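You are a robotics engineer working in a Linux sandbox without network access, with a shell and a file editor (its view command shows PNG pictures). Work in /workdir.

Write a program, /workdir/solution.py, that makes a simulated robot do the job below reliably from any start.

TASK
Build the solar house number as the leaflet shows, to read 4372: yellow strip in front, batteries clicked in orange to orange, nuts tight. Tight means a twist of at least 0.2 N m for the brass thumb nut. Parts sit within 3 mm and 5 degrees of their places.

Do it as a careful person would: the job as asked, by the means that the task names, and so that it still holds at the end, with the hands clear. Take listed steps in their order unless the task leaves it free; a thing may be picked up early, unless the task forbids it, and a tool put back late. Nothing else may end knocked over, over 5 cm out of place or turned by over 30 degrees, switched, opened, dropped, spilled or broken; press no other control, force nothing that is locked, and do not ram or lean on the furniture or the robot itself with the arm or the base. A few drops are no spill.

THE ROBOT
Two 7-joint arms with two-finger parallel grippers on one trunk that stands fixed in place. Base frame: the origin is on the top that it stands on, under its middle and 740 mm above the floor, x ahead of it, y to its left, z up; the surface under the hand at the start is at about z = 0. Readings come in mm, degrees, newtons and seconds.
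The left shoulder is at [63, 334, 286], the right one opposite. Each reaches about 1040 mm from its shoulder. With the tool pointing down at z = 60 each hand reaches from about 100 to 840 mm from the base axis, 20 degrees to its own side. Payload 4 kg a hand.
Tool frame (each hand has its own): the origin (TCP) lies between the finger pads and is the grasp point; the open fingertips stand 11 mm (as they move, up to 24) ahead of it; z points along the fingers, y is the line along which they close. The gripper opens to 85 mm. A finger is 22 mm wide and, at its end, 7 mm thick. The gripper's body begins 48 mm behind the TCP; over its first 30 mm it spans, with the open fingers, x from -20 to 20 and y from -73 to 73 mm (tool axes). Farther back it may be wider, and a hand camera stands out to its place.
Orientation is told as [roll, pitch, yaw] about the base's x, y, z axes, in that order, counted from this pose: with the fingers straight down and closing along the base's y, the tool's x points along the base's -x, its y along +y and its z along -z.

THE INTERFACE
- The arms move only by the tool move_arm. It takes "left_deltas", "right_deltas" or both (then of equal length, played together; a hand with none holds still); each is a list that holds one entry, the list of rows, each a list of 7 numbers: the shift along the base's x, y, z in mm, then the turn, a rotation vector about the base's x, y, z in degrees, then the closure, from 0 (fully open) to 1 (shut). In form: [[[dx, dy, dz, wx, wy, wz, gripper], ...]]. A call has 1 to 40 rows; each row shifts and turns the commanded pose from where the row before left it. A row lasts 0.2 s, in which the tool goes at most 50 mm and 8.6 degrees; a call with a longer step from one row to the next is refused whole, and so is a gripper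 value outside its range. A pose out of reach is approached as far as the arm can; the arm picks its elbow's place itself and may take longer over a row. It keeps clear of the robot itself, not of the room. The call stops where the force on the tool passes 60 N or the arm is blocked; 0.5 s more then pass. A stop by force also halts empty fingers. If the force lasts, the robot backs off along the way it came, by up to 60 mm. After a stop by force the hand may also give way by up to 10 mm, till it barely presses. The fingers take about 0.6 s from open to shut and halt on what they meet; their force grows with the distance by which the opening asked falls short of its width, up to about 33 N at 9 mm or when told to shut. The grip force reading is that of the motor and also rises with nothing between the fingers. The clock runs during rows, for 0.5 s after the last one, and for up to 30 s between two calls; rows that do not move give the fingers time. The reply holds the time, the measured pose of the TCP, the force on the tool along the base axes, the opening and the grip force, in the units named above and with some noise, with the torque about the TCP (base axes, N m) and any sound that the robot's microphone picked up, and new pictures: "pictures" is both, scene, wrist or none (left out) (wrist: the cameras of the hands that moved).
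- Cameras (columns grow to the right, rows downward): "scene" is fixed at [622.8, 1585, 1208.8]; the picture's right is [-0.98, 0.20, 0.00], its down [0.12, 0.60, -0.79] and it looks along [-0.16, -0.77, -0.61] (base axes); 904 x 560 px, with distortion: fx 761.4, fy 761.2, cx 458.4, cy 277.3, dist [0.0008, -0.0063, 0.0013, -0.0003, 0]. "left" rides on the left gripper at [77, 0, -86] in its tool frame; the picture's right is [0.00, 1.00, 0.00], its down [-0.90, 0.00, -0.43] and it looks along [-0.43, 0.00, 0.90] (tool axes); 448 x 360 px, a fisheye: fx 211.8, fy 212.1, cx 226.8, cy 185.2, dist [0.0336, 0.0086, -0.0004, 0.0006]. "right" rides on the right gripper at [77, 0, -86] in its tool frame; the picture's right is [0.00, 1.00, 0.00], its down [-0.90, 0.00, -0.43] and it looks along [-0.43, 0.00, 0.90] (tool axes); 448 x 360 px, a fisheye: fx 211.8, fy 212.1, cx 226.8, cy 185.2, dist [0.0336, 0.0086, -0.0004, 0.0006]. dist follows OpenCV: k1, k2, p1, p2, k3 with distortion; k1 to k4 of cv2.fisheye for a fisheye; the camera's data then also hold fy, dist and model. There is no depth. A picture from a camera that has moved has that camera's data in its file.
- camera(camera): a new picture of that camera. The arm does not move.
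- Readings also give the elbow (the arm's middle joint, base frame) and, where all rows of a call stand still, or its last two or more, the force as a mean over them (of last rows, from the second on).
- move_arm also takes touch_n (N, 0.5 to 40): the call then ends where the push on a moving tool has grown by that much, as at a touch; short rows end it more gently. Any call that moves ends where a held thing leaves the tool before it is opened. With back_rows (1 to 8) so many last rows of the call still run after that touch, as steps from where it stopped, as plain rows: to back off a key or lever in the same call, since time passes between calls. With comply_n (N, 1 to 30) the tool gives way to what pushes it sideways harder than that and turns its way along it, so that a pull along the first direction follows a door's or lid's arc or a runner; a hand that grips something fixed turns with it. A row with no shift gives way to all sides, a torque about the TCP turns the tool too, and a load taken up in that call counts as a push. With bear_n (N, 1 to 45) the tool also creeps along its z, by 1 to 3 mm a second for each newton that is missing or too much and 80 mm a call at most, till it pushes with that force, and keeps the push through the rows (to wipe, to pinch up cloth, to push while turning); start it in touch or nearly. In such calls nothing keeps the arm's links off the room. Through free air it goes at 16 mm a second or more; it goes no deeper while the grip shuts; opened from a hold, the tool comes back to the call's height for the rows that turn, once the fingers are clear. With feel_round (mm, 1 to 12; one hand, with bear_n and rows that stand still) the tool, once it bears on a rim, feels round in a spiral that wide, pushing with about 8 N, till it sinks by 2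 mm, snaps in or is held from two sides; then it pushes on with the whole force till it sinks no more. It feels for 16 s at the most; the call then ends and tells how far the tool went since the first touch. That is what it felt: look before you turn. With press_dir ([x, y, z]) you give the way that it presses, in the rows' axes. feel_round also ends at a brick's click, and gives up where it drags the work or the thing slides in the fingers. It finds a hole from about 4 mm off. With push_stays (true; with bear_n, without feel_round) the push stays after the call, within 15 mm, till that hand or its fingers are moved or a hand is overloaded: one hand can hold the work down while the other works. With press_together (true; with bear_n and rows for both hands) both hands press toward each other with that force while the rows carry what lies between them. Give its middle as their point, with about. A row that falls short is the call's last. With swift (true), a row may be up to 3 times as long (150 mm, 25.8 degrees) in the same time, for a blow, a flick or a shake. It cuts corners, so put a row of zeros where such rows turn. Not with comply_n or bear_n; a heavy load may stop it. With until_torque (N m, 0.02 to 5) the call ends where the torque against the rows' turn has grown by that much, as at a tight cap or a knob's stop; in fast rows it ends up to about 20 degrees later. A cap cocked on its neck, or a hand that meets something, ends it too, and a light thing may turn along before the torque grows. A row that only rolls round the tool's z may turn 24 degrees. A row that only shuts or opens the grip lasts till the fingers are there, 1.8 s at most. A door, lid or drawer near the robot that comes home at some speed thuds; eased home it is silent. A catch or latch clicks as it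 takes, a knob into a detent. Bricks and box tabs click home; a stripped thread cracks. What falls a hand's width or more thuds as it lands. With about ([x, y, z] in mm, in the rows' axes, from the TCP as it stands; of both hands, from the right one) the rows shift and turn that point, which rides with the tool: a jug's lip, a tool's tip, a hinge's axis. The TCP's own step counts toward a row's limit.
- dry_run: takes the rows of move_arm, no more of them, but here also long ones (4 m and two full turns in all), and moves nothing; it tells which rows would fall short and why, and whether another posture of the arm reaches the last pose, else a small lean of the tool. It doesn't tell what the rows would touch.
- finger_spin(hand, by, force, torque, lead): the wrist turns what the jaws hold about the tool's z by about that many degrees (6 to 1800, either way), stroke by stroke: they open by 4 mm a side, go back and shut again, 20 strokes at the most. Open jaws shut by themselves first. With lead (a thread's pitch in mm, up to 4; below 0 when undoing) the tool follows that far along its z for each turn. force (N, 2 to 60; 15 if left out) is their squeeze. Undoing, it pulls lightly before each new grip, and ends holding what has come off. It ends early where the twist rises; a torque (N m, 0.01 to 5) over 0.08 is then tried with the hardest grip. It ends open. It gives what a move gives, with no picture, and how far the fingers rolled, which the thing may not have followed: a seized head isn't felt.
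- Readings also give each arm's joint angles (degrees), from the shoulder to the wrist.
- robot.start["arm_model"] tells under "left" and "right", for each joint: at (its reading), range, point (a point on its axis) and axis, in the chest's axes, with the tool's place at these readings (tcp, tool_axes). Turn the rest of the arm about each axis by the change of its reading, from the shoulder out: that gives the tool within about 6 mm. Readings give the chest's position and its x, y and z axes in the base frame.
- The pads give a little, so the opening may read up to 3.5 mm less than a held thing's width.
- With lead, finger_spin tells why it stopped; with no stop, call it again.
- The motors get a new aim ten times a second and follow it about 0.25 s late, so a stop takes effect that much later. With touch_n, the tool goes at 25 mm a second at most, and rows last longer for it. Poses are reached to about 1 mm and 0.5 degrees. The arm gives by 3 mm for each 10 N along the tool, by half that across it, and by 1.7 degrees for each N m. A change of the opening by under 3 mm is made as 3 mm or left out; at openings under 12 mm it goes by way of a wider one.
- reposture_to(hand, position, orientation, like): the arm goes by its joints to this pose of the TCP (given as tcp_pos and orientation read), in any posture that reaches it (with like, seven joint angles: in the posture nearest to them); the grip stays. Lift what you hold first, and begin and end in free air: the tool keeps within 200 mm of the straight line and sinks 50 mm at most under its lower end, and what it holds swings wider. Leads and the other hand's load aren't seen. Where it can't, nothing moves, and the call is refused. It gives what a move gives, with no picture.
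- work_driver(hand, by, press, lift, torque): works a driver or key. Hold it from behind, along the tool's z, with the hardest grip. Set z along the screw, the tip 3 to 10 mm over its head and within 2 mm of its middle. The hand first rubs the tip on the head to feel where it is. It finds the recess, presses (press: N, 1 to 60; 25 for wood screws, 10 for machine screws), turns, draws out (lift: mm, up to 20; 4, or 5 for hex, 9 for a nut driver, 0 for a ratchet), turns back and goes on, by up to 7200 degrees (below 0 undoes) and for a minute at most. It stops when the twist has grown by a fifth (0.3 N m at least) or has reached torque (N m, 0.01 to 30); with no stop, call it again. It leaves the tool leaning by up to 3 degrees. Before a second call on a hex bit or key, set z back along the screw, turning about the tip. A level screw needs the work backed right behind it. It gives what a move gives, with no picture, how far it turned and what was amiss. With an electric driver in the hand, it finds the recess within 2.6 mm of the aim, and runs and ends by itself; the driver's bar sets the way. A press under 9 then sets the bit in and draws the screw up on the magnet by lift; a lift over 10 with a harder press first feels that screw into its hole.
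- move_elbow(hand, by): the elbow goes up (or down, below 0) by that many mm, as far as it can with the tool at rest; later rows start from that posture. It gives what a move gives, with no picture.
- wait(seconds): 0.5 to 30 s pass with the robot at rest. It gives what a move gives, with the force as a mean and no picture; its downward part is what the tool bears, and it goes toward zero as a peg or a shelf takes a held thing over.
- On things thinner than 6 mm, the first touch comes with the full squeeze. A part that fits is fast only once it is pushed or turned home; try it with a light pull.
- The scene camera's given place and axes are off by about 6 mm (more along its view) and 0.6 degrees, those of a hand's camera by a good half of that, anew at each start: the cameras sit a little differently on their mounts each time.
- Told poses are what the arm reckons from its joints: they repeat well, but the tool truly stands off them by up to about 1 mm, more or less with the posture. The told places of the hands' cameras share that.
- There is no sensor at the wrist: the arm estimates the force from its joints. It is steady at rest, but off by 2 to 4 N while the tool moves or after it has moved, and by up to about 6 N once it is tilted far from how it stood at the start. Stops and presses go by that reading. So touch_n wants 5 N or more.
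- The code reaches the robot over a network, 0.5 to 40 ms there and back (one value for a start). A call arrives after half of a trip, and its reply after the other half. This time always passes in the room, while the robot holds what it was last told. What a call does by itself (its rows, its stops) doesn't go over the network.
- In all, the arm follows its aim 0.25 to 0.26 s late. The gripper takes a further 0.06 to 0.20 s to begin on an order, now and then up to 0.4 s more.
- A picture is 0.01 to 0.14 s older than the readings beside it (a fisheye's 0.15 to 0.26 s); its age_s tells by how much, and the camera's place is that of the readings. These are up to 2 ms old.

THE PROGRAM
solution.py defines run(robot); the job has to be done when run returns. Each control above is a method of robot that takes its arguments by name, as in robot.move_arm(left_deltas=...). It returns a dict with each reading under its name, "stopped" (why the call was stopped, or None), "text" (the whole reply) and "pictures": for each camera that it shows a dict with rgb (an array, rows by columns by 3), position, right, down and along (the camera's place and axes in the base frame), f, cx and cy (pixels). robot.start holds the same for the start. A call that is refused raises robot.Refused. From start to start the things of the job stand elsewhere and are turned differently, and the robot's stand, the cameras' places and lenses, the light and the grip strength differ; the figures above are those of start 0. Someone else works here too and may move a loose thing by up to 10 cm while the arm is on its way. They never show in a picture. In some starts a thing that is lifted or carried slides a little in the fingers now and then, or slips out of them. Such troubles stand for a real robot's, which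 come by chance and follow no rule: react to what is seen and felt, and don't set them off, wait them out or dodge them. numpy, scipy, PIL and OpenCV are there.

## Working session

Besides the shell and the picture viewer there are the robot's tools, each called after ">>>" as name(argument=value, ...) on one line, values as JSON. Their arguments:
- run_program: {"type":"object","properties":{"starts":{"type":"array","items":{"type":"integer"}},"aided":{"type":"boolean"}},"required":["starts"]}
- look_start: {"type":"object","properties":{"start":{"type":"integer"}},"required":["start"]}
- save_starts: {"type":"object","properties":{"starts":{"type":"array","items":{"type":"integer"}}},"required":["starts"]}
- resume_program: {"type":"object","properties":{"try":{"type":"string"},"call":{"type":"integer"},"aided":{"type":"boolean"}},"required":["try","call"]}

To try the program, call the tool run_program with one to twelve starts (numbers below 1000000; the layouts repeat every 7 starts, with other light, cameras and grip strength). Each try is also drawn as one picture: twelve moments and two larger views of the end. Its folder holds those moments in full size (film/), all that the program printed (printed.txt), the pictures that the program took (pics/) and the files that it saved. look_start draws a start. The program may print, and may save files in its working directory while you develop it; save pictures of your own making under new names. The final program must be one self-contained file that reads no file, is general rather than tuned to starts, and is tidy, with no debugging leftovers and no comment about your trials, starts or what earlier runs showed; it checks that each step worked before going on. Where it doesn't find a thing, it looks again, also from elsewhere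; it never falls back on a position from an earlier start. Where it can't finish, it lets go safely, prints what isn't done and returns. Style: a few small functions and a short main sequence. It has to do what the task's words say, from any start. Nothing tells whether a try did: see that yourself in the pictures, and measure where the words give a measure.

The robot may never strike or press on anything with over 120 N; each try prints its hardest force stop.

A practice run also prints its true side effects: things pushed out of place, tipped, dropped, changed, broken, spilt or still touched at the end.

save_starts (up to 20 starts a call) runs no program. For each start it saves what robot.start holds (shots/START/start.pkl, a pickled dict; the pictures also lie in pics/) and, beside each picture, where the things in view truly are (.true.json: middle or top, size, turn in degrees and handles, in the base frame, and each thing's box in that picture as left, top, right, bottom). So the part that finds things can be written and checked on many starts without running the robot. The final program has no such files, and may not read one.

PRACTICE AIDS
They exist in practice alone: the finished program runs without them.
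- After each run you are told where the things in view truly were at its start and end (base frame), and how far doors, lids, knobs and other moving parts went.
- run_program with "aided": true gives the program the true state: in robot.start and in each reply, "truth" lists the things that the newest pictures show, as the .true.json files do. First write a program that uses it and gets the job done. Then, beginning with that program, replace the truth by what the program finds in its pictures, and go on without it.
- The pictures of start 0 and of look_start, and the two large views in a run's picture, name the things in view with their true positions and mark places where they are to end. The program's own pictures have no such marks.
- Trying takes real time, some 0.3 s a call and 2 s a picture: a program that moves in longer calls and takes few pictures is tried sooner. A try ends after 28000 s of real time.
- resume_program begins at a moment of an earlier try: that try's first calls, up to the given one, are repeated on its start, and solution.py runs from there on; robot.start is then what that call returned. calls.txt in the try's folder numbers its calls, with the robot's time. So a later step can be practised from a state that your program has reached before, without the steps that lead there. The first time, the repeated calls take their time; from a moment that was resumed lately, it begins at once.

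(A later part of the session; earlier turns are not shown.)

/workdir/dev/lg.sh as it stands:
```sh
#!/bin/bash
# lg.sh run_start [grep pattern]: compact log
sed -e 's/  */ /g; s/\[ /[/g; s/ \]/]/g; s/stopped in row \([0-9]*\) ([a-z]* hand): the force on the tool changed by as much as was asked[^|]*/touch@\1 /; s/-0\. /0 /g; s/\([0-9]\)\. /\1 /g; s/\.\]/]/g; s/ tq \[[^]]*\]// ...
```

>>> run_program(starts=[0,1,2,4,5,6], aided=true)

```text
start 0: the program ran to its end; ended at 940 s after 371 calls; force stops 0; side effects: none; picture: runs/020_start0/film.png
truly, at the start (base frame, mm): house number frame middle [395.0, 189.0, 65.0], turned -132.0 degrees; number four tile middle [659.0, 382.0, 53.0], turned -119.0 degrees; number three tile middle [545.0, 403.0, 53.0], turned -119.0 degrees; number seven tile middle [699.0, 452.0, 53.0], turned -119.0 degrees; number two tile middle [622.0, 539.0, 53.0], turned -119.0 degrees; lamp rail middle [260.0, 303.0, 11.0], turned -137.0 degrees; solar panel hood middle [186.0, -129.0, 12.0], turned -129.0 degrees; solar light battery middle [166.0, 15.0, 13.0], turned -55.0 degrees; solar light battery middle [132.0, -10.0, 13.0], turned 125.0 degrees; solar light battery middle [97.0, -34.0, 13.0], turned -55.0 degrees; brass thumb nut middle [50.0, 100.0, 8.0], turned -116.0 degrees; brass thumb nut middle [33.0, -153.0, 8.0], turned -134.0 degrees; leaflet middle [581.0, 19.0, 133.0], turned -134.0 degrees; number five tile middle [583.0, 471.0, 53.0], turned -119.0 degrees; cell rest middle [132.0, -10.0, 4.0], turned -145.0 degrees; grooved tile rack middle [632.0, 444.0, 11.0], turned -119.0 degrees
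truly, at the end (base frame, mm): house number frame middle [395.0, 189.0, 65.0], turned -132.0 degrees; number four tile middle [462.0, 265.0, 59.0], turned -132.0 degrees; number three tile middle [418.0, 215.0, 59.0], turned -133.0 degrees; number seven tile middle [372.0, 165.0, 59.0], turned -132.0 degrees; number two tile middle [326.0, 114.0, 59.0], turned -132.0 degrees; lamp rail middle [395.0, 190.0, 117.0], turned -132.0 degrees; solar panel hood middle [393.0, 189.0, 129.0], turned -132.0 degrees; brass thumb nut middle [496.0, 300.0, 131.0], turned -161.0 degrees; brass thumb nut middle [294.0, 78.0, 131.0], turned -1.0 degrees; wall plug box middle [219.0, -431.0, 20.0], turned -128.0 degrees

start 1: the program ran to its end; ended at 1343 s after 388 calls; force stops 0; side effects: none; picture: runs/020_start1/film.png
truly, at the start (base frame, mm): house number frame middle [365.0, 244.0, 65.0], turned -134.0 degrees; number four tile middle [468.0, 540.0, 53.0], turned -150.0 degrees; number three tile middle [381.0, 617.0, 53.0], turned -150.0 degrees; number seven tile middle [538.0, 580.0, 53.0], turned -150.0 degrees; number two tile middle [516.0, 695.0, 53.0], turned -150.0 degrees; lamp rail middle [262.0, 361.0, 11.0], turned -128.0 degrees; solar panel hood middle [126.0, -31.0, 12.0], turned -144.0 degrees; solar light battery middle [135.0, 179.0, 13.0], turned -33.0 degrees; solar light battery middle [113.0, 144.0, 13.0], turned 147.0 degrees; solar light battery middle [90.0, 109.0, 13.0], turned -33.0 degrees; brass thumb nut middle [1.0, 106.0, 8.0], turned -107.0 degrees; brass thumb nut middle [-91.0, 75.0, 8.0], turned -109.0 degrees; leaflet middle [579.0, 106.0, 133.0], turned -114.0 degrees; number five tile middle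 [448.0, 656.0, 53.0], turned -150.0 degrees; grooved tile rack middle [476.0, 608.0, 11.0], turned -150.0 degrees; cell rest middle [113.0, 144.0, 4.0], turned -123.0 degrees
truly, at the end (base frame, mm): house number frame middle [365.0, 244.0, 65.0], turned -134.0 degrees; number four tile middle [436.0, 318.0, 59.0], turned -134.0 degrees; number three tile middle [389.0, 269.0, 59.0], turned -134.0 degrees; number seven tile middle [342.0, 220.0, 59.0], turned -134.0 degrees; number two tile middle [294.0, 171.0, 59.0], turned -134.0 degrees; lamp rail middle [366.0, 245.0, 117.0], turned -134.0 degrees; solar panel hood middle [366.0, 245.0, 129.0], turned -134.0 degrees; brass thumb nut middle [469.0, 352.0, 131.0], turned -28.0 degrees; brass thumb nut middle [262.0, 136.0, 131.0], turned 17.0 degrees; wall plug box middle [219.0, -361.0, 20.0], turned -128.0 degrees
Not done: nut 2 (the nut does not get tight)

start 2: the program ran to its end; ended at 412 s after 257 calls; force stops 0; side effects: none; picture: runs/020_start2/film.png
truly, at the start (base frame, mm): house number frame middle [250.0, 48.0, 65.0], turned -72.0 degrees; number four tile middle [337.0, 372.0, 53.0], turned -91.0 degrees; number three tile middle [226.0, 335.0, 53.0], turned -91.0 degrees; number seven tile middle [338.0, 452.0, 53.0], turned -91.0 degrees; number two tile middle [228.0, 491.0, 53.0], turned -91.0 degrees; lamp rail middle [108.0, 58.0, 11.0], turned -92.0 degrees; solar panel hood middle [278.0, -310.0, 12.0], turned -87.0 degrees; solar light battery middle [0.0, -156.0, 13.0], turned 19.0 degrees; solar light battery middle [14.0, -196.0, 13.0], turned -161.0 degrees; solar light battery middle [28.0, -235.0, 13.0], turned 19.0 degrees; brass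 thumb nut middle [124.0, -264.0, 8.0], turned -116.0 degrees; brass thumb nut middle [6.0, -393.0, 8.0], turned -109.0 degrees; leaflet middle [531.0, 50.0, 133.0], turned -88.0 degrees; number five tile middle [227.0, 413.0, 53.0], turned -91.0 degrees; grooved tile rack middle [283.0, 413.0, 11.0], turned -91.0 degrees
truly, at the end (base frame, mm): house number frame middle [250.0, 48.0, 65.0], turned -72.0 degrees; number four tile middle [217.0, 144.0, 59.0], turned -71.0 degrees; number three tile middle [239.0, 80.0, 59.0], turned -71.0 degrees; number two tile middle [282.0, -49.0, 59.0], turned -72.0 degrees; lamp rail middle [250.0, 47.0, 117.0], turned -71.0 degrees; solar panel hood middle [278.0, -310.0, 12.0], turned -87.0 degrees; solar light battery middle [14.0, -195.0, 13.0], turned -160.0 degrees; solar light battery middle [28.0, -235.0, 13.0], turned 20.0 degrees; brass thumb nut middle [124.0, -264.0, 8.0], turned -116.0 degrees; brass thumb nut middle [6.0, -393.0, 8.0], turned -109.0 degrees; cell rest middle [14.0, -195.0, 4.0], turned -70.0 degrees
Not done: battery 2, battery 3, hood, nut 1, nut 2 (the arm was held up)

start 4: the program ran to its end; ended at 648 s after 284 calls; force stops 0; side effects: none; picture: runs/020_start4/film.png
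truly, at the start (base frame, mm): house number frame middle [258.0, -32.0, 65.0], turned -83.0 degrees; number four tile middle [340.0, 306.0, 53.0], turned -64.0 degrees; number three tile middle [258.0, 224.0, 53.0], turned -64.0 degrees; number seven tile middle [304.0, 378.0, 53.0], turned -64.0 degrees; number two tile middle [189.0, 363.0, 53.0], turned -64.0 degrees; lamp rail middle [122.0, -38.0, 11.0], turned -102.0 degrees; solar panel hood middle [363.0, -407.0, 12.0], turned -113.0 degrees; solar light battery middle [185.0, -269.0, 13.0], turned -12.0 degrees; solar light battery middle [176.0, -310.0, 13.0], turned 168.0 degrees; solar light battery middle [168.0, -351.0, 13.0], turned -12.0 degrees; brass thumb nut middle [109.0, -456.0, 8.0], turned -107.0 degrees; brass thumb nut middle [208.0, -479.0, 8.0], turned -67.0 degrees; leaflet middle [526.0, -11.0, 133.0], turned -95.0 degrees; number five tile middle [224.0, 293.0, 53.0], turned -64.0 degrees; cell rest middle [176.0, -310.0, 4.0], turned -102.0 degrees; grooved tile rack middle [273.0, 318.0, 11.0], turned -64.0 degrees
truly, at the end (base frame, mm): house number frame middle [258.0, -32.0, 65.0], turned -83.0 degrees; number four tile middle [245.0, 69.0, 59.0], turned -83.0 degrees; number three tile middle [253.0, 3.0, 59.0], turned -84.0 degrees; number seven tile middle [261.0, -65.0, 59.0], turned -83.0 degrees; number two tile middle [166.0, 377.0, 62.0], turned -70.0 degrees; lamp rail middle [122.0, -38.0, 11.0], turned -102.0 degrees; solar panel hood middle [363.0, -407.0, 12.0], turned -113.0 degrees; solar light battery middle [185.0, -269.0, 13.0], turned -12.0 degrees; solar light battery middle [176.0, -310.0, 13.0], turned 168.0 degrees; solar light battery middle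 [168.0, -351.0, 13.0], turned -12.0 degrees; brass thumb nut middle [109.0, -456.0, 8.0], turned -107.0 degrees; brass thumb nut middle [208.0, -479.0, 8.0], turned -67.0 degrees
Not done: tile 2, rail, battery 1, battery 2, battery 3, hood, nut 1, nut 2 (no free way for the arm)

start 5: the program ran to its end; ended at 943 s after 358 calls; force stops 0; side effects: none; picture: runs/020_start5/film.png
truly, at the start (base frame, mm): house number frame middle [340.0, 297.0, 65.0], turned -103.0 degrees; number four tile middle [224.0, 618.0, 53.0], turned -61.0 degrees; number three tile middle [147.0, 531.0, 53.0], turned -61.0 degrees; number seven tile middle [185.0, 687.0, 53.0], turned -61.0 degrees; number two tile middle [71.0, 667.0, 53.0], turned -61.0 degrees; lamp rail middle [200.0, 294.0, 11.0], turned -96.0 degrees; solar panel hood middle [314.0, -109.0, 12.0], turned -85.0 degrees; solar light battery middle [143.0, 68.0, 13.0], turned -15.0 degrees; solar light battery middle [132.0, 28.0, 13.0], turned 165.0 degrees; solar light battery middle [121.0, -13.0, 13.0], turned -15.0 degrees; brass thumb nut middle [174.0, -103.0, 8.0], turned -109.0 degrees; brass thumb nut middle [242.0, -108.0, 8.0], turned -98.0 degrees; grooved tile rack middle [157.0, 626.0, 11.0], turned -61.0 degrees; number five tile middle [109.0, 599.0, 53.0], turned -61.0 degrees; cell rest middle [132.0, 28.0, 4.0], turned -105.0 degrees; leaflet middle [622.0, 347.0, 133.0], turned -93.0 degrees
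truly, at the end (base frame, mm): house number frame middle [339.0, 297.0, 65.0], turned -103.0 degrees; number four tile middle [363.0, 396.0, 59.0], turned -104.0 degrees; number three tile middle [347.0, 329.0, 59.0], turned -103.0 degrees; number seven tile middle [331.0, 264.0, 59.0], turned -103.0 degrees; number two tile middle [315.0, 197.0, 59.0], turned -104.0 degrees; lamp rail middle [337.0, 298.0, 117.0], turned -104.0 degrees; solar panel hood middle [338.0, 297.0, 129.0], turned -104.0 degrees; brass thumb nut middle [304.0, 151.0, 131.0], turned -170.0 degrees; brass thumb nut middle [374.0, 442.0, 131.0], turned -25.0 degrees; number five tile middle [109.0, 599.0, 53.0], turned -61.0 degrees

start 6: the program ran to its end; ended at 846 s after 315 calls; force stops 0; side effects: none; picture: runs/020_start6/film.png
truly, at the start (base frame, mm): house number frame middle [340.0, 304.0, 65.0], turned -95.0 degrees; number four tile middle [257.0, 584.0, 53.0], turned -89.0 degrees; number three tile middle [148.0, 544.0, 53.0], turned -89.0 degrees; number seven tile middle [255.0, 664.0, 53.0], turned -89.0 degrees; number two tile middle [144.0, 700.0, 53.0], turned -89.0 degrees; lamp rail middle [195.0, 316.0, 11.0], turned -73.0 degrees; solar panel hood middle [379.0, -105.0, 12.0], turned -79.0 degrees; solar light battery middle [113.0, 73.0, 13.0], turned 9.0 degrees; solar light battery middle [120.0, 32.0, 13.0], turned -171.0 degrees; solar light battery middle [126.0, -10.0, 13.0], turned 9.0 degrees; brass thumb nut middle [262.0, -87.0, 8.0], turned -66.0 degrees; brass thumb nut middle [150.0, -129.0, 8.0], turned -104.0 degrees; leaflet middle [619.0, 450.0, 133.0], turned -82.0 degrees; grooved tile rack middle [202.0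, 623.0, 11.0], turned -89.0 degrees; number five tile middle [146.0, 622.0, 53.0], turned -89.0 degrees; cell rest middle [120.0, 32.0, 4.0], turned -81.0 degrees
truly, at the end (base frame, mm): house number frame middle [340.0, 304.0, 65.0], turned -95.0 degrees; number four tile middle [348.0, 406.0, 59.0], turned -95.0 degrees; number three tile middle [342.0, 337.0, 59.0], turned -95.0 degrees; number seven tile middle [336.0, 270.0, 59.0], turned -95.0 degrees; number two tile middle [331.0, 202.0, 59.0], turned -95.0 degrees; lamp rail middle [338.0, 305.0, 117.0], turned -95.0 degrees; solar panel hood middle [339.0, 305.0, 129.0], turned -95.0 degrees; brass thumb nut middle [352.0, 453.0, 131.0], turned -69.0 degrees; brass thumb nut middle [328.0, 154.0, 131.0], turned -92.0 degrees; number five tile middle [146.0, 622.0, 53.0], turned -89.0 degrees
```

```bash
cd /workdir; cat /tmp/rand_a.txt; for s in 0 1 2 4 5 6; do echo "--- $s"; dev/lg.sh 020_start$s 'SETBACK|SLID|=====|thud|rolled|since' 150 | sed 's/reply [a-z]* //' | tr '\n' ';' | sed 's/===== //g' | cut -c1-2300; echo; done
```

```text
MISSING rail the rail is out of reach [[115.0, 20.0]]
seed 10 cpu 5 robot 120 frame [246.  41.] -78
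    tl0 tr20 tl0 tl20
seed 11 cpu 36 robot 326 frame [370. 216.] -139
    tl0 tl0 tl0 tl0 rr0 br20 bl32 br0 hr10 nr0 nl0 nr0
seed 12 cpu 48 robot 293 frame [403. 205.] -145
    tl0 tl0 tl0 tl0 rl10 bl10 bl0 br20 br0 hr0 nr10 nl0 nr0
seed 13 cpu 43 robot 332 frame [266. 256.] -94
    tl10 tl20 tl0 tl0 rr32 br0 br0 br0 hr0 nl0 nl10 nl0
seed 14 cpu 115 robot 326 frame [255.  91.] -90
    tl0 tl45 tl0 tl0 tl0 rl0 bl0 bl0 bl0 hl0 nl20 nl0 nl10 nl0
seed 15 cpu 35 robot 294 frame [280. 254.] -102
    tl0 tl20 tl0 tl0 rr32 br10 br10 br20 hr0 nl0 nl0
seed 16 cpu 11 robot 317 frame [337. 112.] -74
    tl0 tr20 tl0 tl10 rr0 bl0 bl10 bl20 hl0 nl0 nl0
seed 17 cpu 70 robot 395 frame [303.  15.] -102
    tl10 tr10 tl20 tl45 rr20 bl20 bl20 bl20 hl10 nl20 nr0 nr10 nr0
seed 18 cpu 39 robot 324 frame [311. 210.] -88
    tl10 tl20 tl0 tl0 rr20 br0 br0 br0 hr0 nl0 nl20 nl0
seed 19 cpu 38 robot 304 frame [327. 276.] -98
    tl0 tl0 tl0 tl0 rr32 br10 br0 br0 hr0 nl0 nl20 nl0
seed 20 cpu 10 robot 278 frame [363. 223.] -132
    tl0 tl0 tl0 tl0 rr0 br10 br0 br10 hr0 nl0 nr0
MISSING tile 3 the tile is out of reach [[91.0, 445.0]]
seed 21 cpu 1 robot 32 frame [246. 180.] -101
    tl20
seed 22 cpu 101 robot 349 frame [345.  24.] -74
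    tl0 tr0 tl0 tr20 rr0 bl0 bl10 bl20 hr0 nr10 nr0 nr10 nr0
seed 23 cpu 14 robot 305 frame [292. 185.] -73
    tl10 tl20 tl0 tl0 tl0 rr10 br0 br0 br0 hr0 nr0 nl0
MISSING tile 3 the tile is out of reach [[143.0, 361.0]]
seed 24 cpu 1 robot 28 frame [255.  92.] -84
    tr20
seed 25 cpu 15 robot 272 frame [355. 205.] -152
    tl0 tl0 tl0 tl0 rr0 br10 br0 br0 hr10 nl0 nr0
seed 26 cpu 59 robot 310 frame [346.  38.] -88
    tl0 tr0 tl0 tl20 rl0 bl0 bl0 bl0 hl10 nr0 nr32 nr0
seed 27 cpu 82 robot 285 frame [293.  79.] -78
    tl0 tl0 tl0 tl0 rl0 bl10 bl10 bl10 hl10 nl10 nl0 nr32 nr0
seed 28 cpu 40 robot 333 frame [280. 271.] -106
    tl0 tl0 tl0 tl0 rr32 bl0 bl0 bl0 hl0 nl0 nl10 nl0
seed 29 cpu 14 robot 307 frame [387. 208.] -129
    tl0 tl0 tl0 tl10 rr0 br10 br0 br10 br0 hr0 nl0 nr0
seed 30 cpu 11 robot 285 frame [374. 212.] -121
    tl0 tl0 tl0 tl0 rr0 br10 br0 br0 hl0 nl0 nr0
MISSING rail the rail is out of reach [[116.0, -13.0]]
seed 31 cpu 8 robot 115 frame [289.  -8.] -91
    tr0 tr20 tr20 tl45
seed 32 cpu 23 robot 293 frame [389. 215.] -143
    tl0 tl0 tl0 tl0 rr0 br32 bl32 br10 ! no free way for the arm ! no free way for the arm hr0 nl0 nr0
MISSING tile 4 the tile is out of reach [[213.0, 455.0]]
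seed 33 cpu 0 robot 2 frame [261. 157.] -80
    
seed 34 cpu 13 robot 266 frame [409. 209.] -147
    tl0 tl0 tl10 tl10 rl10 bl10 br0 br0 hr0 nl0 nl0
seed 35 cpu 44 robot 336 frame [231. 121.] -103
    tl0 tr10 tl0 tl20 rr0 bl0 bl0 bl10 hl0 nl0 nl10 nl0
seed 36 cpu 18 robot 274 frame [369. 221.] -131
    tl0 tl0 tl0 tl0 rr0 br10 br10 br0 hr0 nl0 nr0
seed 37 cpu 14 robot 253 frame [346. 196.] -87
    tl0 tl0 tl0 tl0 rl20 bl0 bl0 bl0 hl0 nl0 nl0
MISSING tile 3 the tile is out of reach [[147.0, 285.0]]
seed 38 cpu 1 robot 27 frame [246.  54.] -75
    tr10
seed 39 cpu 12 robot 307 frame [314. 149.] -74
    tl0 tl10 tl0 tl0 rr0 br0 bl0 bl10 hl0 nl0 nr0
seed 40 cpu 41 robot 284 frame [252. 195.] -96
    tl20 tl10 tl0 tl0 tl0 rl32 bl10 bl0 bl0 hl0 nl0 nl10 nl0
seed 41 cpu 52 robot 310 frame [342. 222.] -95
    tl0 tl0 tl0 tl0 rr20 br0 br0 bl0 hl0 nl0 nl10 nl0
seed 42 cpu 47 robot 336 frame [269. 105.] -106
    tl0 tl20 tl0 tl0 rr0 br10 bl0 bl10 hl0 nl0 nl20 nr0
MISSING tile 2 the tile is out of reach [[142.0, 394.0]]
seed 43 cpu 2 robot 91 frame [338. -31.] -100
    tl0 tr0 tl20
seed 44 cpu 15 robot 272 frame [376. 208.] -149
    tl0 tl0 tl0 tl0 rr0 br10 br10 br0 hr10 nl0 nr0
seed 45 cpu 117 robot 367 frame [276. 146.] -88
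    tl0 tl20 tl0 tl0 rr0 bl0 bl10 bl10 hl0 nl10 ! no free way for the arm ! the nut cannot be set down in this grip ! the nut cannot be set down in this grip nl10 nr0 nl10 nl0
seed 46 cpu 107 robot 325 frame [282. -15.] -97
    tr0 tl32 tl20 tl32 rl0 bl0 bl0 bl20 hr0 nr10 nr0 nr32 nr0
seed 47 cpu 15 robot 299 frame [312. 232.] -96
    tl0 tl20 tl0 tl0 rr20 br10 br10 bl0 hl0 nl0 nl0
seed 48 cpu 42 robot 325 frame [259. 164.] -95
    tr32 tl32 tl10 tl0 tl0 rr10 br0 br0 br10 hr0 nl0 nl10 nl0
MISSING tile 4 the tile is out of reach [[167.0, 453.0]]
seed 49 cpu 0 robot 2 frame [305. 172.] -80
    
--- 0
[22 t44] tile 4;[43 t108] tile 3;[62 t133] tile 7;[74 t152] SLID [0.5 -0.3 3.1 -0.1 -0.5 -0.3] err [1 0.3 1.2] yaw -0.1 tilt 0;[81 t163] tile 2;[102 t192] rail;[128 t229] SLID [-0.4 0 -0.2 -0.1 -4.5 0.1] err [0 1.2 -0.7] yaw -0.1 tilt 4;[134 t240] SLID [-0.4 0 -0.5 0 -5.3 -0] err [0.2 1 0.1] yaw -0.0 tilt 5;[141 t252] SLID [-0.3 -0.1 -0.6 0.3 -5 0.1] err [0.4 1.6 -0.4] yaw -0.0 tilt 4;[157 t272] SLID [0.3 0 -0.1 -0.1 3.9 -0.1] err [0.7 1.2 -0.6] yaw 0.1 tilt 4;[162 t284] battery 1;[189 t322] battery 2;[218 t367] battery 3;[250 t416] hood;[268 t441] nut 1;[307 t547] [496.7 300.8 155.8] f [-0.1, -0.7, 1.1] w 25.2 | stopped in row 3 (left hand): it sank and bears again, or is held from two side;[314 t614] [496.5 300.4 151.6] f [0.9, 0.1, -0.9] w 38.0 | None | fingers rolled: 720.0 / strokes: 5;[317 t670] [495.6 300.4 148.2] f [0.5, 0.2, -0.8] w 38.0 | None | fingers rolled: 720.0 / strokes: 5;[320 t706] [495.6 300.2 147.3] f [-0.4, -0.1, -1.1] w 38.0 | the twist at the wrist rose to the torque asked for | fingers rolled: 304.0 / ;[321 t707] nut 2;[343 t751] SETBACK the frame has been moved;[353 t771] [293.9 78.8 156.3] f [0.6, -0.5, -0.8] w 25.2 | stopped in row 3 (left hand): it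 sank and bears again, or is held from two sides;[360 t837] [293.9 78.3 153.5] f [-0.1, -0.3, -0.7] w 38.8 | None | fingers rolled: 720.0 / strokes: 5;[363 t893] [294.1 78.5 152.5] f [1.0, -0.5, 0.0] w 38.8 | None | fingers rolled: 720.0 / strokes: 5;[366 t929] [293.7 78.5 151.7] f [0.6, -0.5, -0.9] w 38.4 | the twist at the wrist rose to the torque asked for | fingers rolled: 323.0 / st;

--- 1
[22 t44] tile 4;[37 t103] SLID [-2.3 0.1 3.4 0 -2.3 0.1] err [0.7 1.8 -0.2] yaw -1.2 tilt 2;[45 t114] tile 3;[60 t141] SLID [0.2 0.5 5.5 -0.1 -0.7 0.5] err [-0.6 0.6 2.3] yaw -0.4 tilt 0;[68 t153] tile 7;[82 t174] SLID [-0.4 0.1 3.8 -0.1 -0.5 0.1] err [-0.1 1.5 1.1] yaw -0.8 tilt 0;[86 t181] tile 2;[107 t214] rail;[121 t241] SLID [-1.2 0 4.8 -0.3 -0.7 -0.3] err [-0.9 2.1 1] yaw -0.4 tilt 1;[128 t253] battery 1;[145 t282] SLID [-2.8 0 3.3 0 -3.4 0] err [1.7 1 -2.3] yaw 0.1 tilt 0;[158 t303] battery 2;[186 t347] battery 3;[213 t387] hood;[233 t416] nut 1;[273 t523] [469.4 351.1 156] f [0.2, 3.1, 6.5] w 25.3 | None | the left tool went since the first touch: [0.0, 0.2, -0.8];[280 t590] [469.8 351.4 152.3] f [1.0, -0.1, -0.6] w 38.4 | None | fingers rolled: 720.0 / strokes: 5;[283 t646] [470.2 351.3 150.1] f [1.0, -0.4, -1.3] w 38.0 | None | fingers rolled: 720.0 / strokes: 5;[286 t683] [469.4 351.8 148.9] f [1.3, -0.4, -0.9] w 38.0 | the twist at the wrist rose to the torque asked for | fingers rolled: 289.0 / s;[287 t684] nut 2;[299 t737] [-92.6 77.4 200.1] f [1.8, 0.1, -0.4] w 0.0 | stopped in row 5 (left hand): the held thing left the tool; the commanded pose is ;[299 t737] SETBACK the nut slipped out of the fingers;[331 t827] SETBACK the nut slipped out of the fingers;[355 t872] [263.6 135.7 151.6] f [1.1, -2.1, -0.4] w 25.3 | stopped in row 3 (left hand): it sank and bears again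, or is held from two side;[363 t939] [260.4 135 148.3] f [-0.1, 0.1, -1.0] w 38.9 | None | fingers rolled: 720.0 / strokes: 5;[366 t996] [261.5 134.6 147.8] f [1.5, -0.4, -0.2] w 38.9 | None | fingers rolled: 720.0 / strokes: 5;[369 t1052] [260.7 134.9 147.8] f [0.6, 1.1, -0.5] w 38.4 | None | fingers rolled: 720.0 / strokes: 5;[372 t1108] [261.5 134.9 148.2] f [1.2, 0.5, -0.5] w 38.4 | None | fingers rolled: 720.0 / strokes: 5;[375 t1164] [261.2 134.8 148.1] f [0.8, -0.4, -0.3] w 38.4 | None | fingers rolled: 720.0 / strokes: 5;[378 t1221] [261.6 134.5 148] f [0.7, 0.7, -0.2] w 38.4 | None | fingers rolled: 720.0 / strokes: 5;[381 t1278] [260.7 134.2 148.5] f [0.5, 0.4, -0.5] w 38.4 | None | fingers rolled: 720.0 / strokes: 5;[384 t1334] [261.5 134.9 148.3] f [1.1, 0.0, 0.9] w 38.4 | None | fingers rolled: 720.0 / strokes: 5;

--- 2
[22 t44] tile 4;[52 t128] tile 3;[76 t178] SLID [0.5 0.5 5.8 -0.3 1.2 0.5] err [0.4 0.4 0.1] yaw -1.1 tilt 1;[84 t189] tile 7;[102 t225] SLID [0.5 -0.1 3.2 0.1 0 -0.1] err [0.5 0.5 0.8] yaw -0.1 tilt 0;[106 t233] tile 2;[129 t270] rail;[147 t294] battery 1;[178 t344] battery 2;[189 t357] SETBACK the arm was held up;[201 t366] SETBACK the arm was held up;[211 t375] SETBACK the arm was held up;[217 t380] SETBACK the arm was held up;[224 t386] SETBACK the arm was held up;[231 t392] SETBACK the arm was held up;[238 t398] SETBACK the arm was held up;[245 t404] SETBACK the arm was held up;[252 t410] SETBACK the arm was held up;[254 t412] SETBACK no free way for the arm;

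--- 4
[22 t44] tile 4;[45 t110] tile 3;[80 t177] tile 7;[100 t207] tile 2;[118 t246] SETBACK the tile slipped out of the fingers;[141 t299] SETBACK no free way for the arm;[172 t381] SETBACK no free way for the arm;[188 t411] SETBACK no free way for the arm;[204 t447] SETBACK no free way for the arm;[219 t481] SETBACK no free way for the arm;[244 t540] SETBACK no free way for the arm;[261 t583] SETBACK no free way for the arm;[277 t620] SETBACK no free way for the arm;

--- 5
[34 t77] tile 4;[58 t151] tile 3;[79 t182] tile 7;[99 t211] tile 2;[120 t244] rail;[145 t285] SLID [-0.5 0 -0.3 0.1 -5.1 -0] err [0.2 1.2 -0.2] yaw 0.4 tilt 5;[152 t299] SLID [-0.4 0 -0.5 0 -5.2 0] err [0.4 1 -0.3] yaw -0.2 tilt 5;[158 t312] battery 1;[179 t357] SLID [-0.5 0.2 1.1 0 -3.1 0] err [1 0.3 -0.7] yaw -0.5 tilt 0;[195 t381] SETBACK the battery did not click in;[196 t382] SLID [-1.5 -0.1 2.1 0 10.3 0] err [1.3 -0.1 -1.5] yaw -0.9 tilt 13;[210 t402] battery 2;[238 t439] battery 3;[267 t481] hood;[287 t511] nut 1;[308 t560] [374.8 443 156.1] f [-0.7, 1.2, -0.8] w 25.2 | stopped in row 3 (left hand): it sank and bears again, or is held from two sides;;[315 t628] [374.5 442.4 154.1] f [1.4, 1.4, -1.2] w 38.9 | None | fingers rolled: 720.0 / strokes: 5;[318 t686] [374.6 442.8 153.1] f [1.7, 1.4, -0.3] w 38.3 | None | fingers rolled: 720.0 / strokes: 5;[321 t720] [374.4 442.6 152.1] f [1.1, 1.0, 0.3] w 38.3 | the twist at the wrist rose to the torque asked for | fingers rolled: 256.0 / str;[322 t722] nut 2;[340 t774] [304 150.8 155.6] f [4.5, 7.4, 5.8] w 25.2 | None | the left tool went since the first touch: [0.2, 0.1, -1.6];[348 t842] [304.1 150.4 152.1] f [1.6, 0.5, -0.6] w 38.0 | None | fingers rolled: 720.0 / strokes: 5;[351 t899] [304.1 150.6 150.5] f [0.9, 0.4, 1.3] w 38.0 | None | fingers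 rolled: 720.0 / strokes: 5;[354 t935] [304.8 151.6 148.8] f [1.8, 0.7, -0.3] w 38.0 | the twist at the wrist rose to the torque asked for | fingers rolled: 293.0 / st;

--- 6
[22 t45] tile 4;[48 t115] tile 3;[66 t142] tile 7;[84 t171] tile 2;[103 t204] rail;[126 t245] battery 1;[159 t306] battery 2;[186 t343] battery 3;[225 t404] hood;[244 t434] nut 1;[263 t480] [351.9 453.9 154.3] f [-4.5, 2.5, 7.0] w 25.7 | None | the left tool went since the first touch: [-0.3, 0.3, -2.6];[271 t546] [351.8 453.7 151.2] f [-1.0, -0.7, -1.7] w 38.9 | None | fingers rolled: 720.0 / strokes: 5;[274 t603] [352.4 453.2 149.3] f [-0.3, -0.7, -0.7] w 38.9 | None | fingers rolled: 720.0 / strokes: 5;[277 t630] [352.3 454 148.2] f [1.1, -2.0, -2.5] w 39.1 | the twist at the wrist rose to the torque asked for | fingers rolled: 279.0 / str;[278 t631] nut 2;[298 t677] [328.9 154.7 156.3] f [0.9, -0.6, -0.3] w 25.2 | stopped in row 3 (left hand): it sank and bears again, or is held from two side;[305 t744] [327.6 153.9 152.7] f [-0.6, -1.9, -2.2] w 38.9 | None | fingers rolled: 720.0 / strokes: 5;[308 t800] [328.6 153.9 151.4] f [0.8, -1.6, -0.7] w 38.9 | None | fingers rolled: 720.0 / strokes: 5;[311 t838] [328.1 155 151.4] f [-0.3, -2.8, -0.4] w 39.6 | the twist at the wrist rose to the torque asked for | fingers rolled: 287.0 / st;
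```

```bash
cd /workdir; for s in 0 1 2 4 5 6; do d=runs/020_start$s; echo $s $(ls -l --time-style=+%H:%M:%S $d/v001.pkl $d/log.txt $d/film.png $d/calls.txt | awk '{print $6,$7}' | sed "s#$d/##"); done; ls runs/020_start6 | grep -v pkl; head -5 runs/020_start6/calls.txt; cat runs/020_start6/printed.txt | head
```

```text
0 00:00:00 calls.txt 00:00:00 film.png 16:48:08 log.txt 15:41:35 v001.pkl
1 00:00:00 calls.txt 00:00:00 film.png 17:23:22 log.txt 15:41:32 v001.pkl
2 00:00:00 calls.txt 00:00:00 film.png 16:00:53 log.txt 15:41:32 v001.pkl
4 00:00:00 calls.txt 00:00:00 film.png 16:09:42 log.txt 15:42:01 v001.pkl
5 00:00:00 calls.txt 00:00:00 film.png 16:50:19 log.txt 15:41:35 v001.pkl
6 00:00:00 calls.txt 00:00:00 film.png 16:38:30 log.txt 15:42:02 v001.pkl
calls.txt
film
film.png
log.txt
pics
printed.txt
solution.py
1 1.4 s move_arm
2 2.5 s move_arm
3 3.2 s move_arm
4 6.3 s reposture_to
5 9.3 s reposture_to
```

View /workdir/runs/020_start4/film.png

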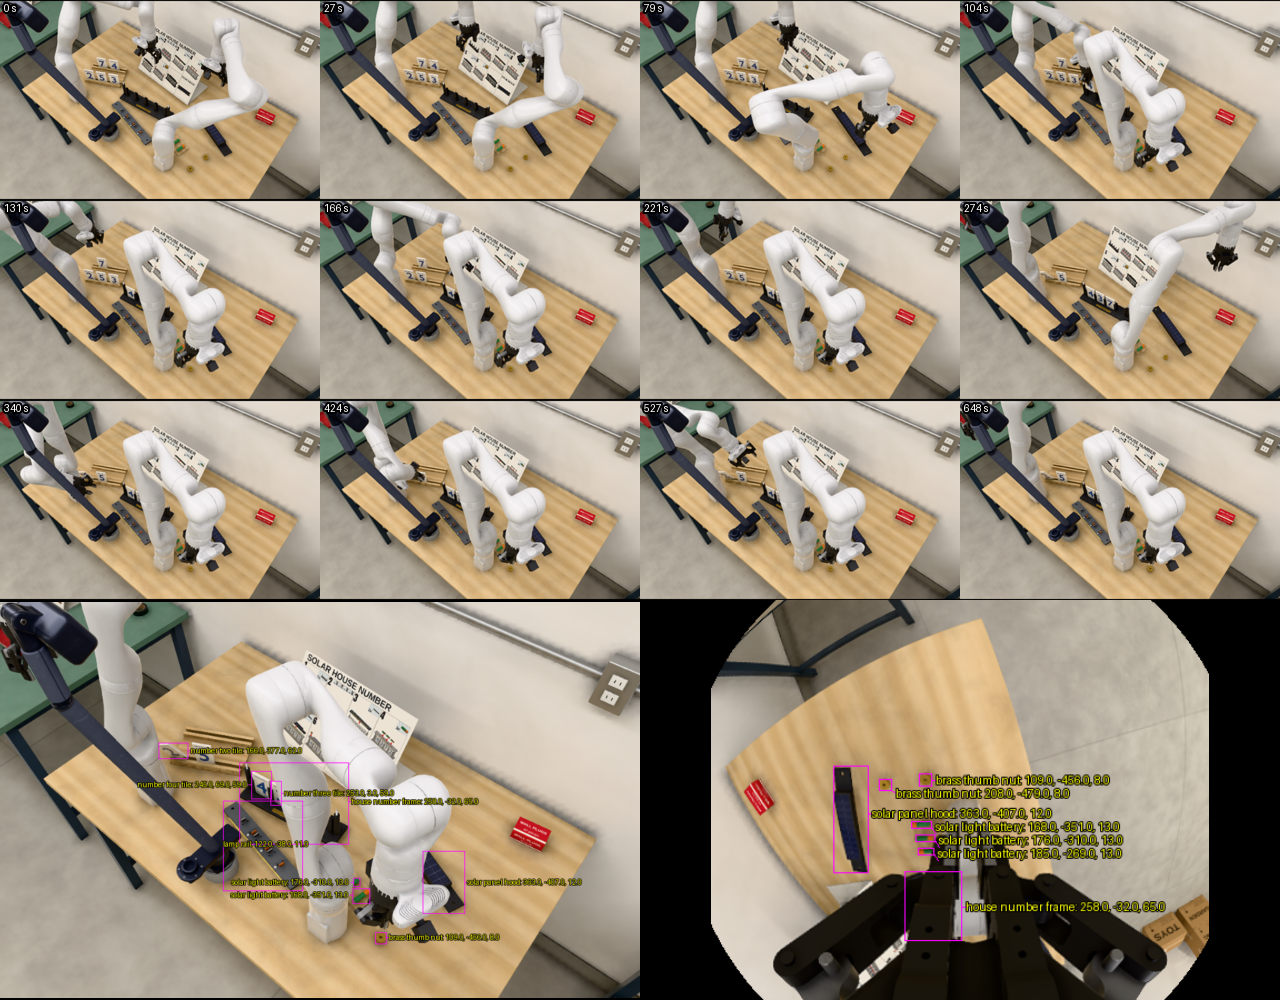

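```bash
cd /workdir; dev/lg.sh 020_start4 . 210 | sed -n '/===== tile 2/,$p' | head -24; echo; dev/lg.sh 020_start1 . 210 | sed -n '/===== nut 2/,$p' | head -64
```

```text
[100 t207] ===== tile 2
[100 t207] route left [61 25 -3 97 1 59 20] -> [109 8 0 130 24 79 56] vias 1 cpu 0.2
[103 t212] fit v25 tile 0.77 d[-2.1 -1.2 0 0 0 2.6] err [0.1 0 0] yaw 0.6 tilt 0
[103 t212] fit v25 tile 0.79 d[-0.7 -0.3 0 0 0 0.2] err [-0.3 -0.7 0] yaw 0.5 tilt 0
[103 t212] spot tile [([189.0, 363.0], -63, '2'), ([223.0, 293.0], -63, '5')]
[103 t212] pick tile right lean 10 [77 57 0 26 -6 90 40]
[104 t214] route left [106 8 -3 130 24 79 56] -> [-110 -15 0 97 0 99 0] vias 0 cpu 0.1
[108 t227] route right [-106 -15 3 97 1 99 -1] -> [77 57 0 26 -6 90 40] vias 0 cpu 0.1
[113 t239] fit v26 tile 0.85 d[1.6 0.5 0 0 0 -0] err [0.3 1.6 0] yaw 0.6 tilt 0
[115 t241] fit v27 tile 0.89 d[-0.3 0.3 0 0 0 -0.3] err [-0.1 1.5 0] yaw 0.3 tilt 0
[118 t246] reply right [189.8 363.2 222.2] f [0.7, 0.6, -1.4] w 0.0 | stopped in row 5 (right hand): the held thing left the tool; the commanded pose is now the measured one | 
[118 t246] SETBACK the tile slipped out of the fingers
[119 t247] route right [76 56 -2 33 -4 83 39] -> [96 33 -14 101 64 54 -13] vias 2 cpu 0.4
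[124 t258] fit v28 tile 0.78 d[2.4 1.5 0 0 0 -0.2] err [-0.6 2.1 0] yaw 0.3 tilt 0
[124 t258] spot tile [([226.0, 294.0], -64, '5')]
[124 t258] route right [95 33 -16 101 65 55 -14] -> [76 60 9 18 -5 97 103] vias 2 cpu 0.5
[128 t268] fit v29 tile 0.85 d[-0.5 -1.1 0 0 0 0.4] err [0.1 1.2 0] yaw 0.7 tilt 0
[128 t268] fit v29 tile 0.56 d[1 -3 0 0 0 1.2] err [-10.3 -13 -9] yaw -0.4 tilt 27
[128 t268] spot tile [([225.0, 293.0], -63, '5'), ([150.0, 382.0], -70, None)]
[128 t268] route right [76 61 4 16 -1 98 102] -> [-110 -15 0 97 0 99 0] vias 0 cpu 0.1
[132 t279] route left [-105 -15 3 96 1 99 -1] -> [-11 19 0 104 2 92 14] vias 0 cpu 0.1
[135 t286] fit v30 tile 0.80 d[-0.8 0.8 0 0 0 -0.4] err [-0.9 0.8 0] yaw 0.3 tilt 0
[135 t286] fit v30 tile 0.31 d[-1.6 -1 0 0 0 -7.2] err [-9.9 -14.9 -9] yaw -7.6 tilt 27
[135 t286] spot tile [([224.0, 294.0], -64, '5')]

[287 t684] ===== nut 2
[287 t684] pick nut left lean 10 [128 2 0 128 11 44 126]
[288 t715] route left [-21 23 -24 102 11 57 37] -> [128 2 0 128 11 44 126] vias 2 cpu 2.7
[294 t730] fit v56 nut 0.78 d[-4.2 -0.3 0 0 0 0] err [0.6 -1.1 0] yaw -32.0 tilt 0
[296 t732] fit v57 nut 0.84 d[0.3 0.1 0 0 0 0] err [0.4 -0.8 0] yaw -32.0 tilt 0
[299 t737] reply left [-92.6 77.4 200.1] f [1.8, 0.1, -0.4] w 0.0 | stopped in row 5 (left hand): the held thing left the tool; the commanded pose is now the measured one | heard: thud
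[299 t737] SETBACK the nut slipped out of the fingers
[300 t738] route left [110 3 -20 127 12 44 124] -> [114 -8 0 124 0 63 27] vias 1 cpu 0.2
[304 t746] fit v58 nut 0.95 d[-2.4 1 0 0 0 0] err [0.6 -0.6 0] yaw -51.0 tilt 0
[304 t746] spot nut [([-91.0, 72.0], 26, None)]
[304 t746] pick nut left lean 10 [131 8 0 121 12 53 76]
[305 t777] route left [110 -8 -4 124 0 64 28] -> [131 8 0 121 12 53 76] vias 1 cpu 0.2
[308 t782] fit v59 nut 0.84 d[-0.9 0.3 0 0 0 0] err [0.4 -1.6 0] yaw -51.0 tilt 0
[310 t784] fit v60 nut 0.85 d[0.2 0.1 0 0 0 0] err [0.3 -1.5 0] yaw -51.0 tilt 0
[313 t790] route left [125 8 -7 121 14 54 74] -> [69 19 0 105 0 66 0] vias 2 cpu 3.6
[318 t802] fit v61 nut 0.91 d[0.3 -0.1 0.1 0 0.1 -0] err [-0.5 -0.3 -0.1] yaw -50.6 tilt 0
[319 t804] nutmove [] [182 8.4 55.1] q7 -1 f [0.9 0.1 0.4] [0.04, 0.17, -0.04]
[320 t805] nutmove [] [183 8.4 54.5] q7 -1 f [1.3 -0.1 -0.7] [0.17, 0.29, 0.06]
[321 t808] reply left [183.4 8.3 30] f [1.3, 0.1, -0.6] w 25.5 | touch@12 | 
[321 t808] nutmove ['touch_n'] [183.4 8.3 30] q7 -1 f [1.3 0.1 -0.6] [0.4, 0.23, 0.11]
[321 t808] touch 8 height -0.27 aside before [0.15 0.09] after [0.55 -0.01] f [1.3 0.1 -0.6]
[323 t811] pick nut left lean 0 [69 13 0 114 0 53 30]
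[324 t817] route left [67 20 -3 105 1 65 -1] -> [69 13 0 114 0 53 30] vias 0 cpu 0.1
[326 t820] fit v62 nut 0.84 d[0.8 -0.4 0 0 0 0] err [-1.1 0 0] yaw -50.2 tilt 0
[328 t822] fit v63 nut 0.88 d[0 0.2 0 0 0 0] err [-1 0.1 0] yaw -50.2 tilt 0
[331 t827] reply left [183.6 9.6 155.8] f [0.4, -0.2, -1.4] w 0.0 | stopped in row 4 (left hand): the held thing left the tool; the commanded pose is now the measured one | 
[331 t827] SETBACK the nut slipped out of the fingers
[333 t829] route left [65 13 -4 115 1 52 29] -> [61 -1 0 118 0 63 35] vias 0 cpu 0.1
[335 t831] fit v64 nut 0.95 d[-0.3 -1.4 0 0 0 0] err [-0.8 1 0] yaw -40.7 tilt 180
[335 t831] spot nut [([220.0, -3.0], -113, None)]
[335 t831] pick nut left lean 0 [64 16 0 110 0 54 49]
[336 t836] route left [59 0 -2 118 0 63 35] -> [64 16 0 110 0 54 49] vias 0 cpu 0.1
[338 t838] fit v65 nut 0.91 d[0.3 -1.3 0 0 0 0] err [-2.1 1.1 0] yaw -40.7 tilt 180
[340 t841] fit v66 nut 0.77 d[-0.8 -1.3 0 0 0 0] err [-3.1 2.3 0] yaw -40.7 tilt 180
[343 t846] route left [62 16 -3 109 1 55 48] -> [44 5 0 124 0 51 -45] vias 1 cpu 0.1
[347 t854] fit v67 nut 0.53 d[0.3 -0.1 0.1 0 -0.2 -0] err [-1.2 2.7 0.3] yaw -41.3 tilt 180
[347 t854] fit v67 frame 0.68 d[-0.6 -0.5 0 0 0 0.1] err [0.5 0.7 -0.5] yaw -0.0 tilt 0 ; rail 0.49 d[-0.1 0 0 0 0 -0.1] err [1.2 1.7 0] yaw 0.1 tilt 0 ; hood 0.46 d[-0.6 0.2 0.1 0 0 0] err [0.8 0.2 0.1] yaw 0.
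[350 t858] fit v68 nut 0.58 d[0.1 0 0.1 0 -0.1 -0] err [-1.7 2.3 0.1] yaw -40.8 tilt 180
[350 t858] fit v68 frame 0.62 d[0.2 0.2 0 0 0 0.1] err [0.2 0.7 -0.5] yaw 0.1 tilt 0 ; rail 0.65 d[-0.2 -0.1 0 0 0 -0.1] err [0.7 1.7 0] yaw 0.1 tilt 0 ; hood 0.69 d[-0.1 0.4 0.2 0 0 0.2] err [0.4 0.6 0.3] yaw 
[355 t872] reply left [263.6 135.7 151.6] f [1.1, -2.1, -0.4] w 25.3 | stopped in row 3 (left hand): it sank and bears again, or is held from two sides; the commanded pose is now th | the left tool went since t
[356 t878] nutmove ['bear_n', 'press_dir', 'about'] [261 135.1 147.1] q7 138 f [-9.5 -1 8.6] [0.15, 0.23, 0.04]
[357 t879] nutmove [] [261.1 135.1 147.2] q7 138 f [-8.4 -2.5 -0.6] [0.1, 0.06, -0.06]
[358 t880] nutmove [] [261.1 135.2 147.2] q7 138 f [-8.3 -2.4 -0.2] [0.09, 0.08, -0.05]
[363 t939] reply left [260.4 135 148.3] f [-0.1, 0.1, -1.0] w 38.9 | None | fingers rolled: 720.0 / strokes: 5
[366 t996] reply left [261.5 134.6 147.8] f [1.5, -0.4, -0.2] w 38.9 | None | fingers rolled: 720.0 / strokes: 5
[369 t1052] reply left [260.7 134.9 147.8] f [0.6, 1.1, -0.5] w 38.4 | None | fingers rolled: 720.0 / strokes: 5
[372 t1108] reply left [261.5 134.9 148.2] f [1.2, 0.5, -0.5] w 38.4 | None | fingers rolled: 720.0 / strokes: 5
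[375 t1164] reply left [261.2 134.8 148.1] f [0.8, -0.4, -0.3] w 38.4 | None | fingers rolled: 720.0 / strokes: 5
[378 t1221] reply left [261.6 134.5 148] f [0.7, 0.7, -0.2] w 38.4 | None | fingers rolled: 720.0 / strokes: 5
[381 t1278] reply left [260.7 134.2 148.5] f [0.5, 0.4, -0.5] w 38.4 | None | fingers rolled: 720.0 / strokes: 5
[384 t1334] reply left [261.5 134.9 148.3] f [1.1, 0.0, 0.9] w 38.4 | None | fingers rolled: 720.0 / strokes: 5
[386 t1336] route left [-20 23 -81 123 27 56 103] -> [-110 -15 0 97 0 99 0] vias 0 cpu 0.1
```

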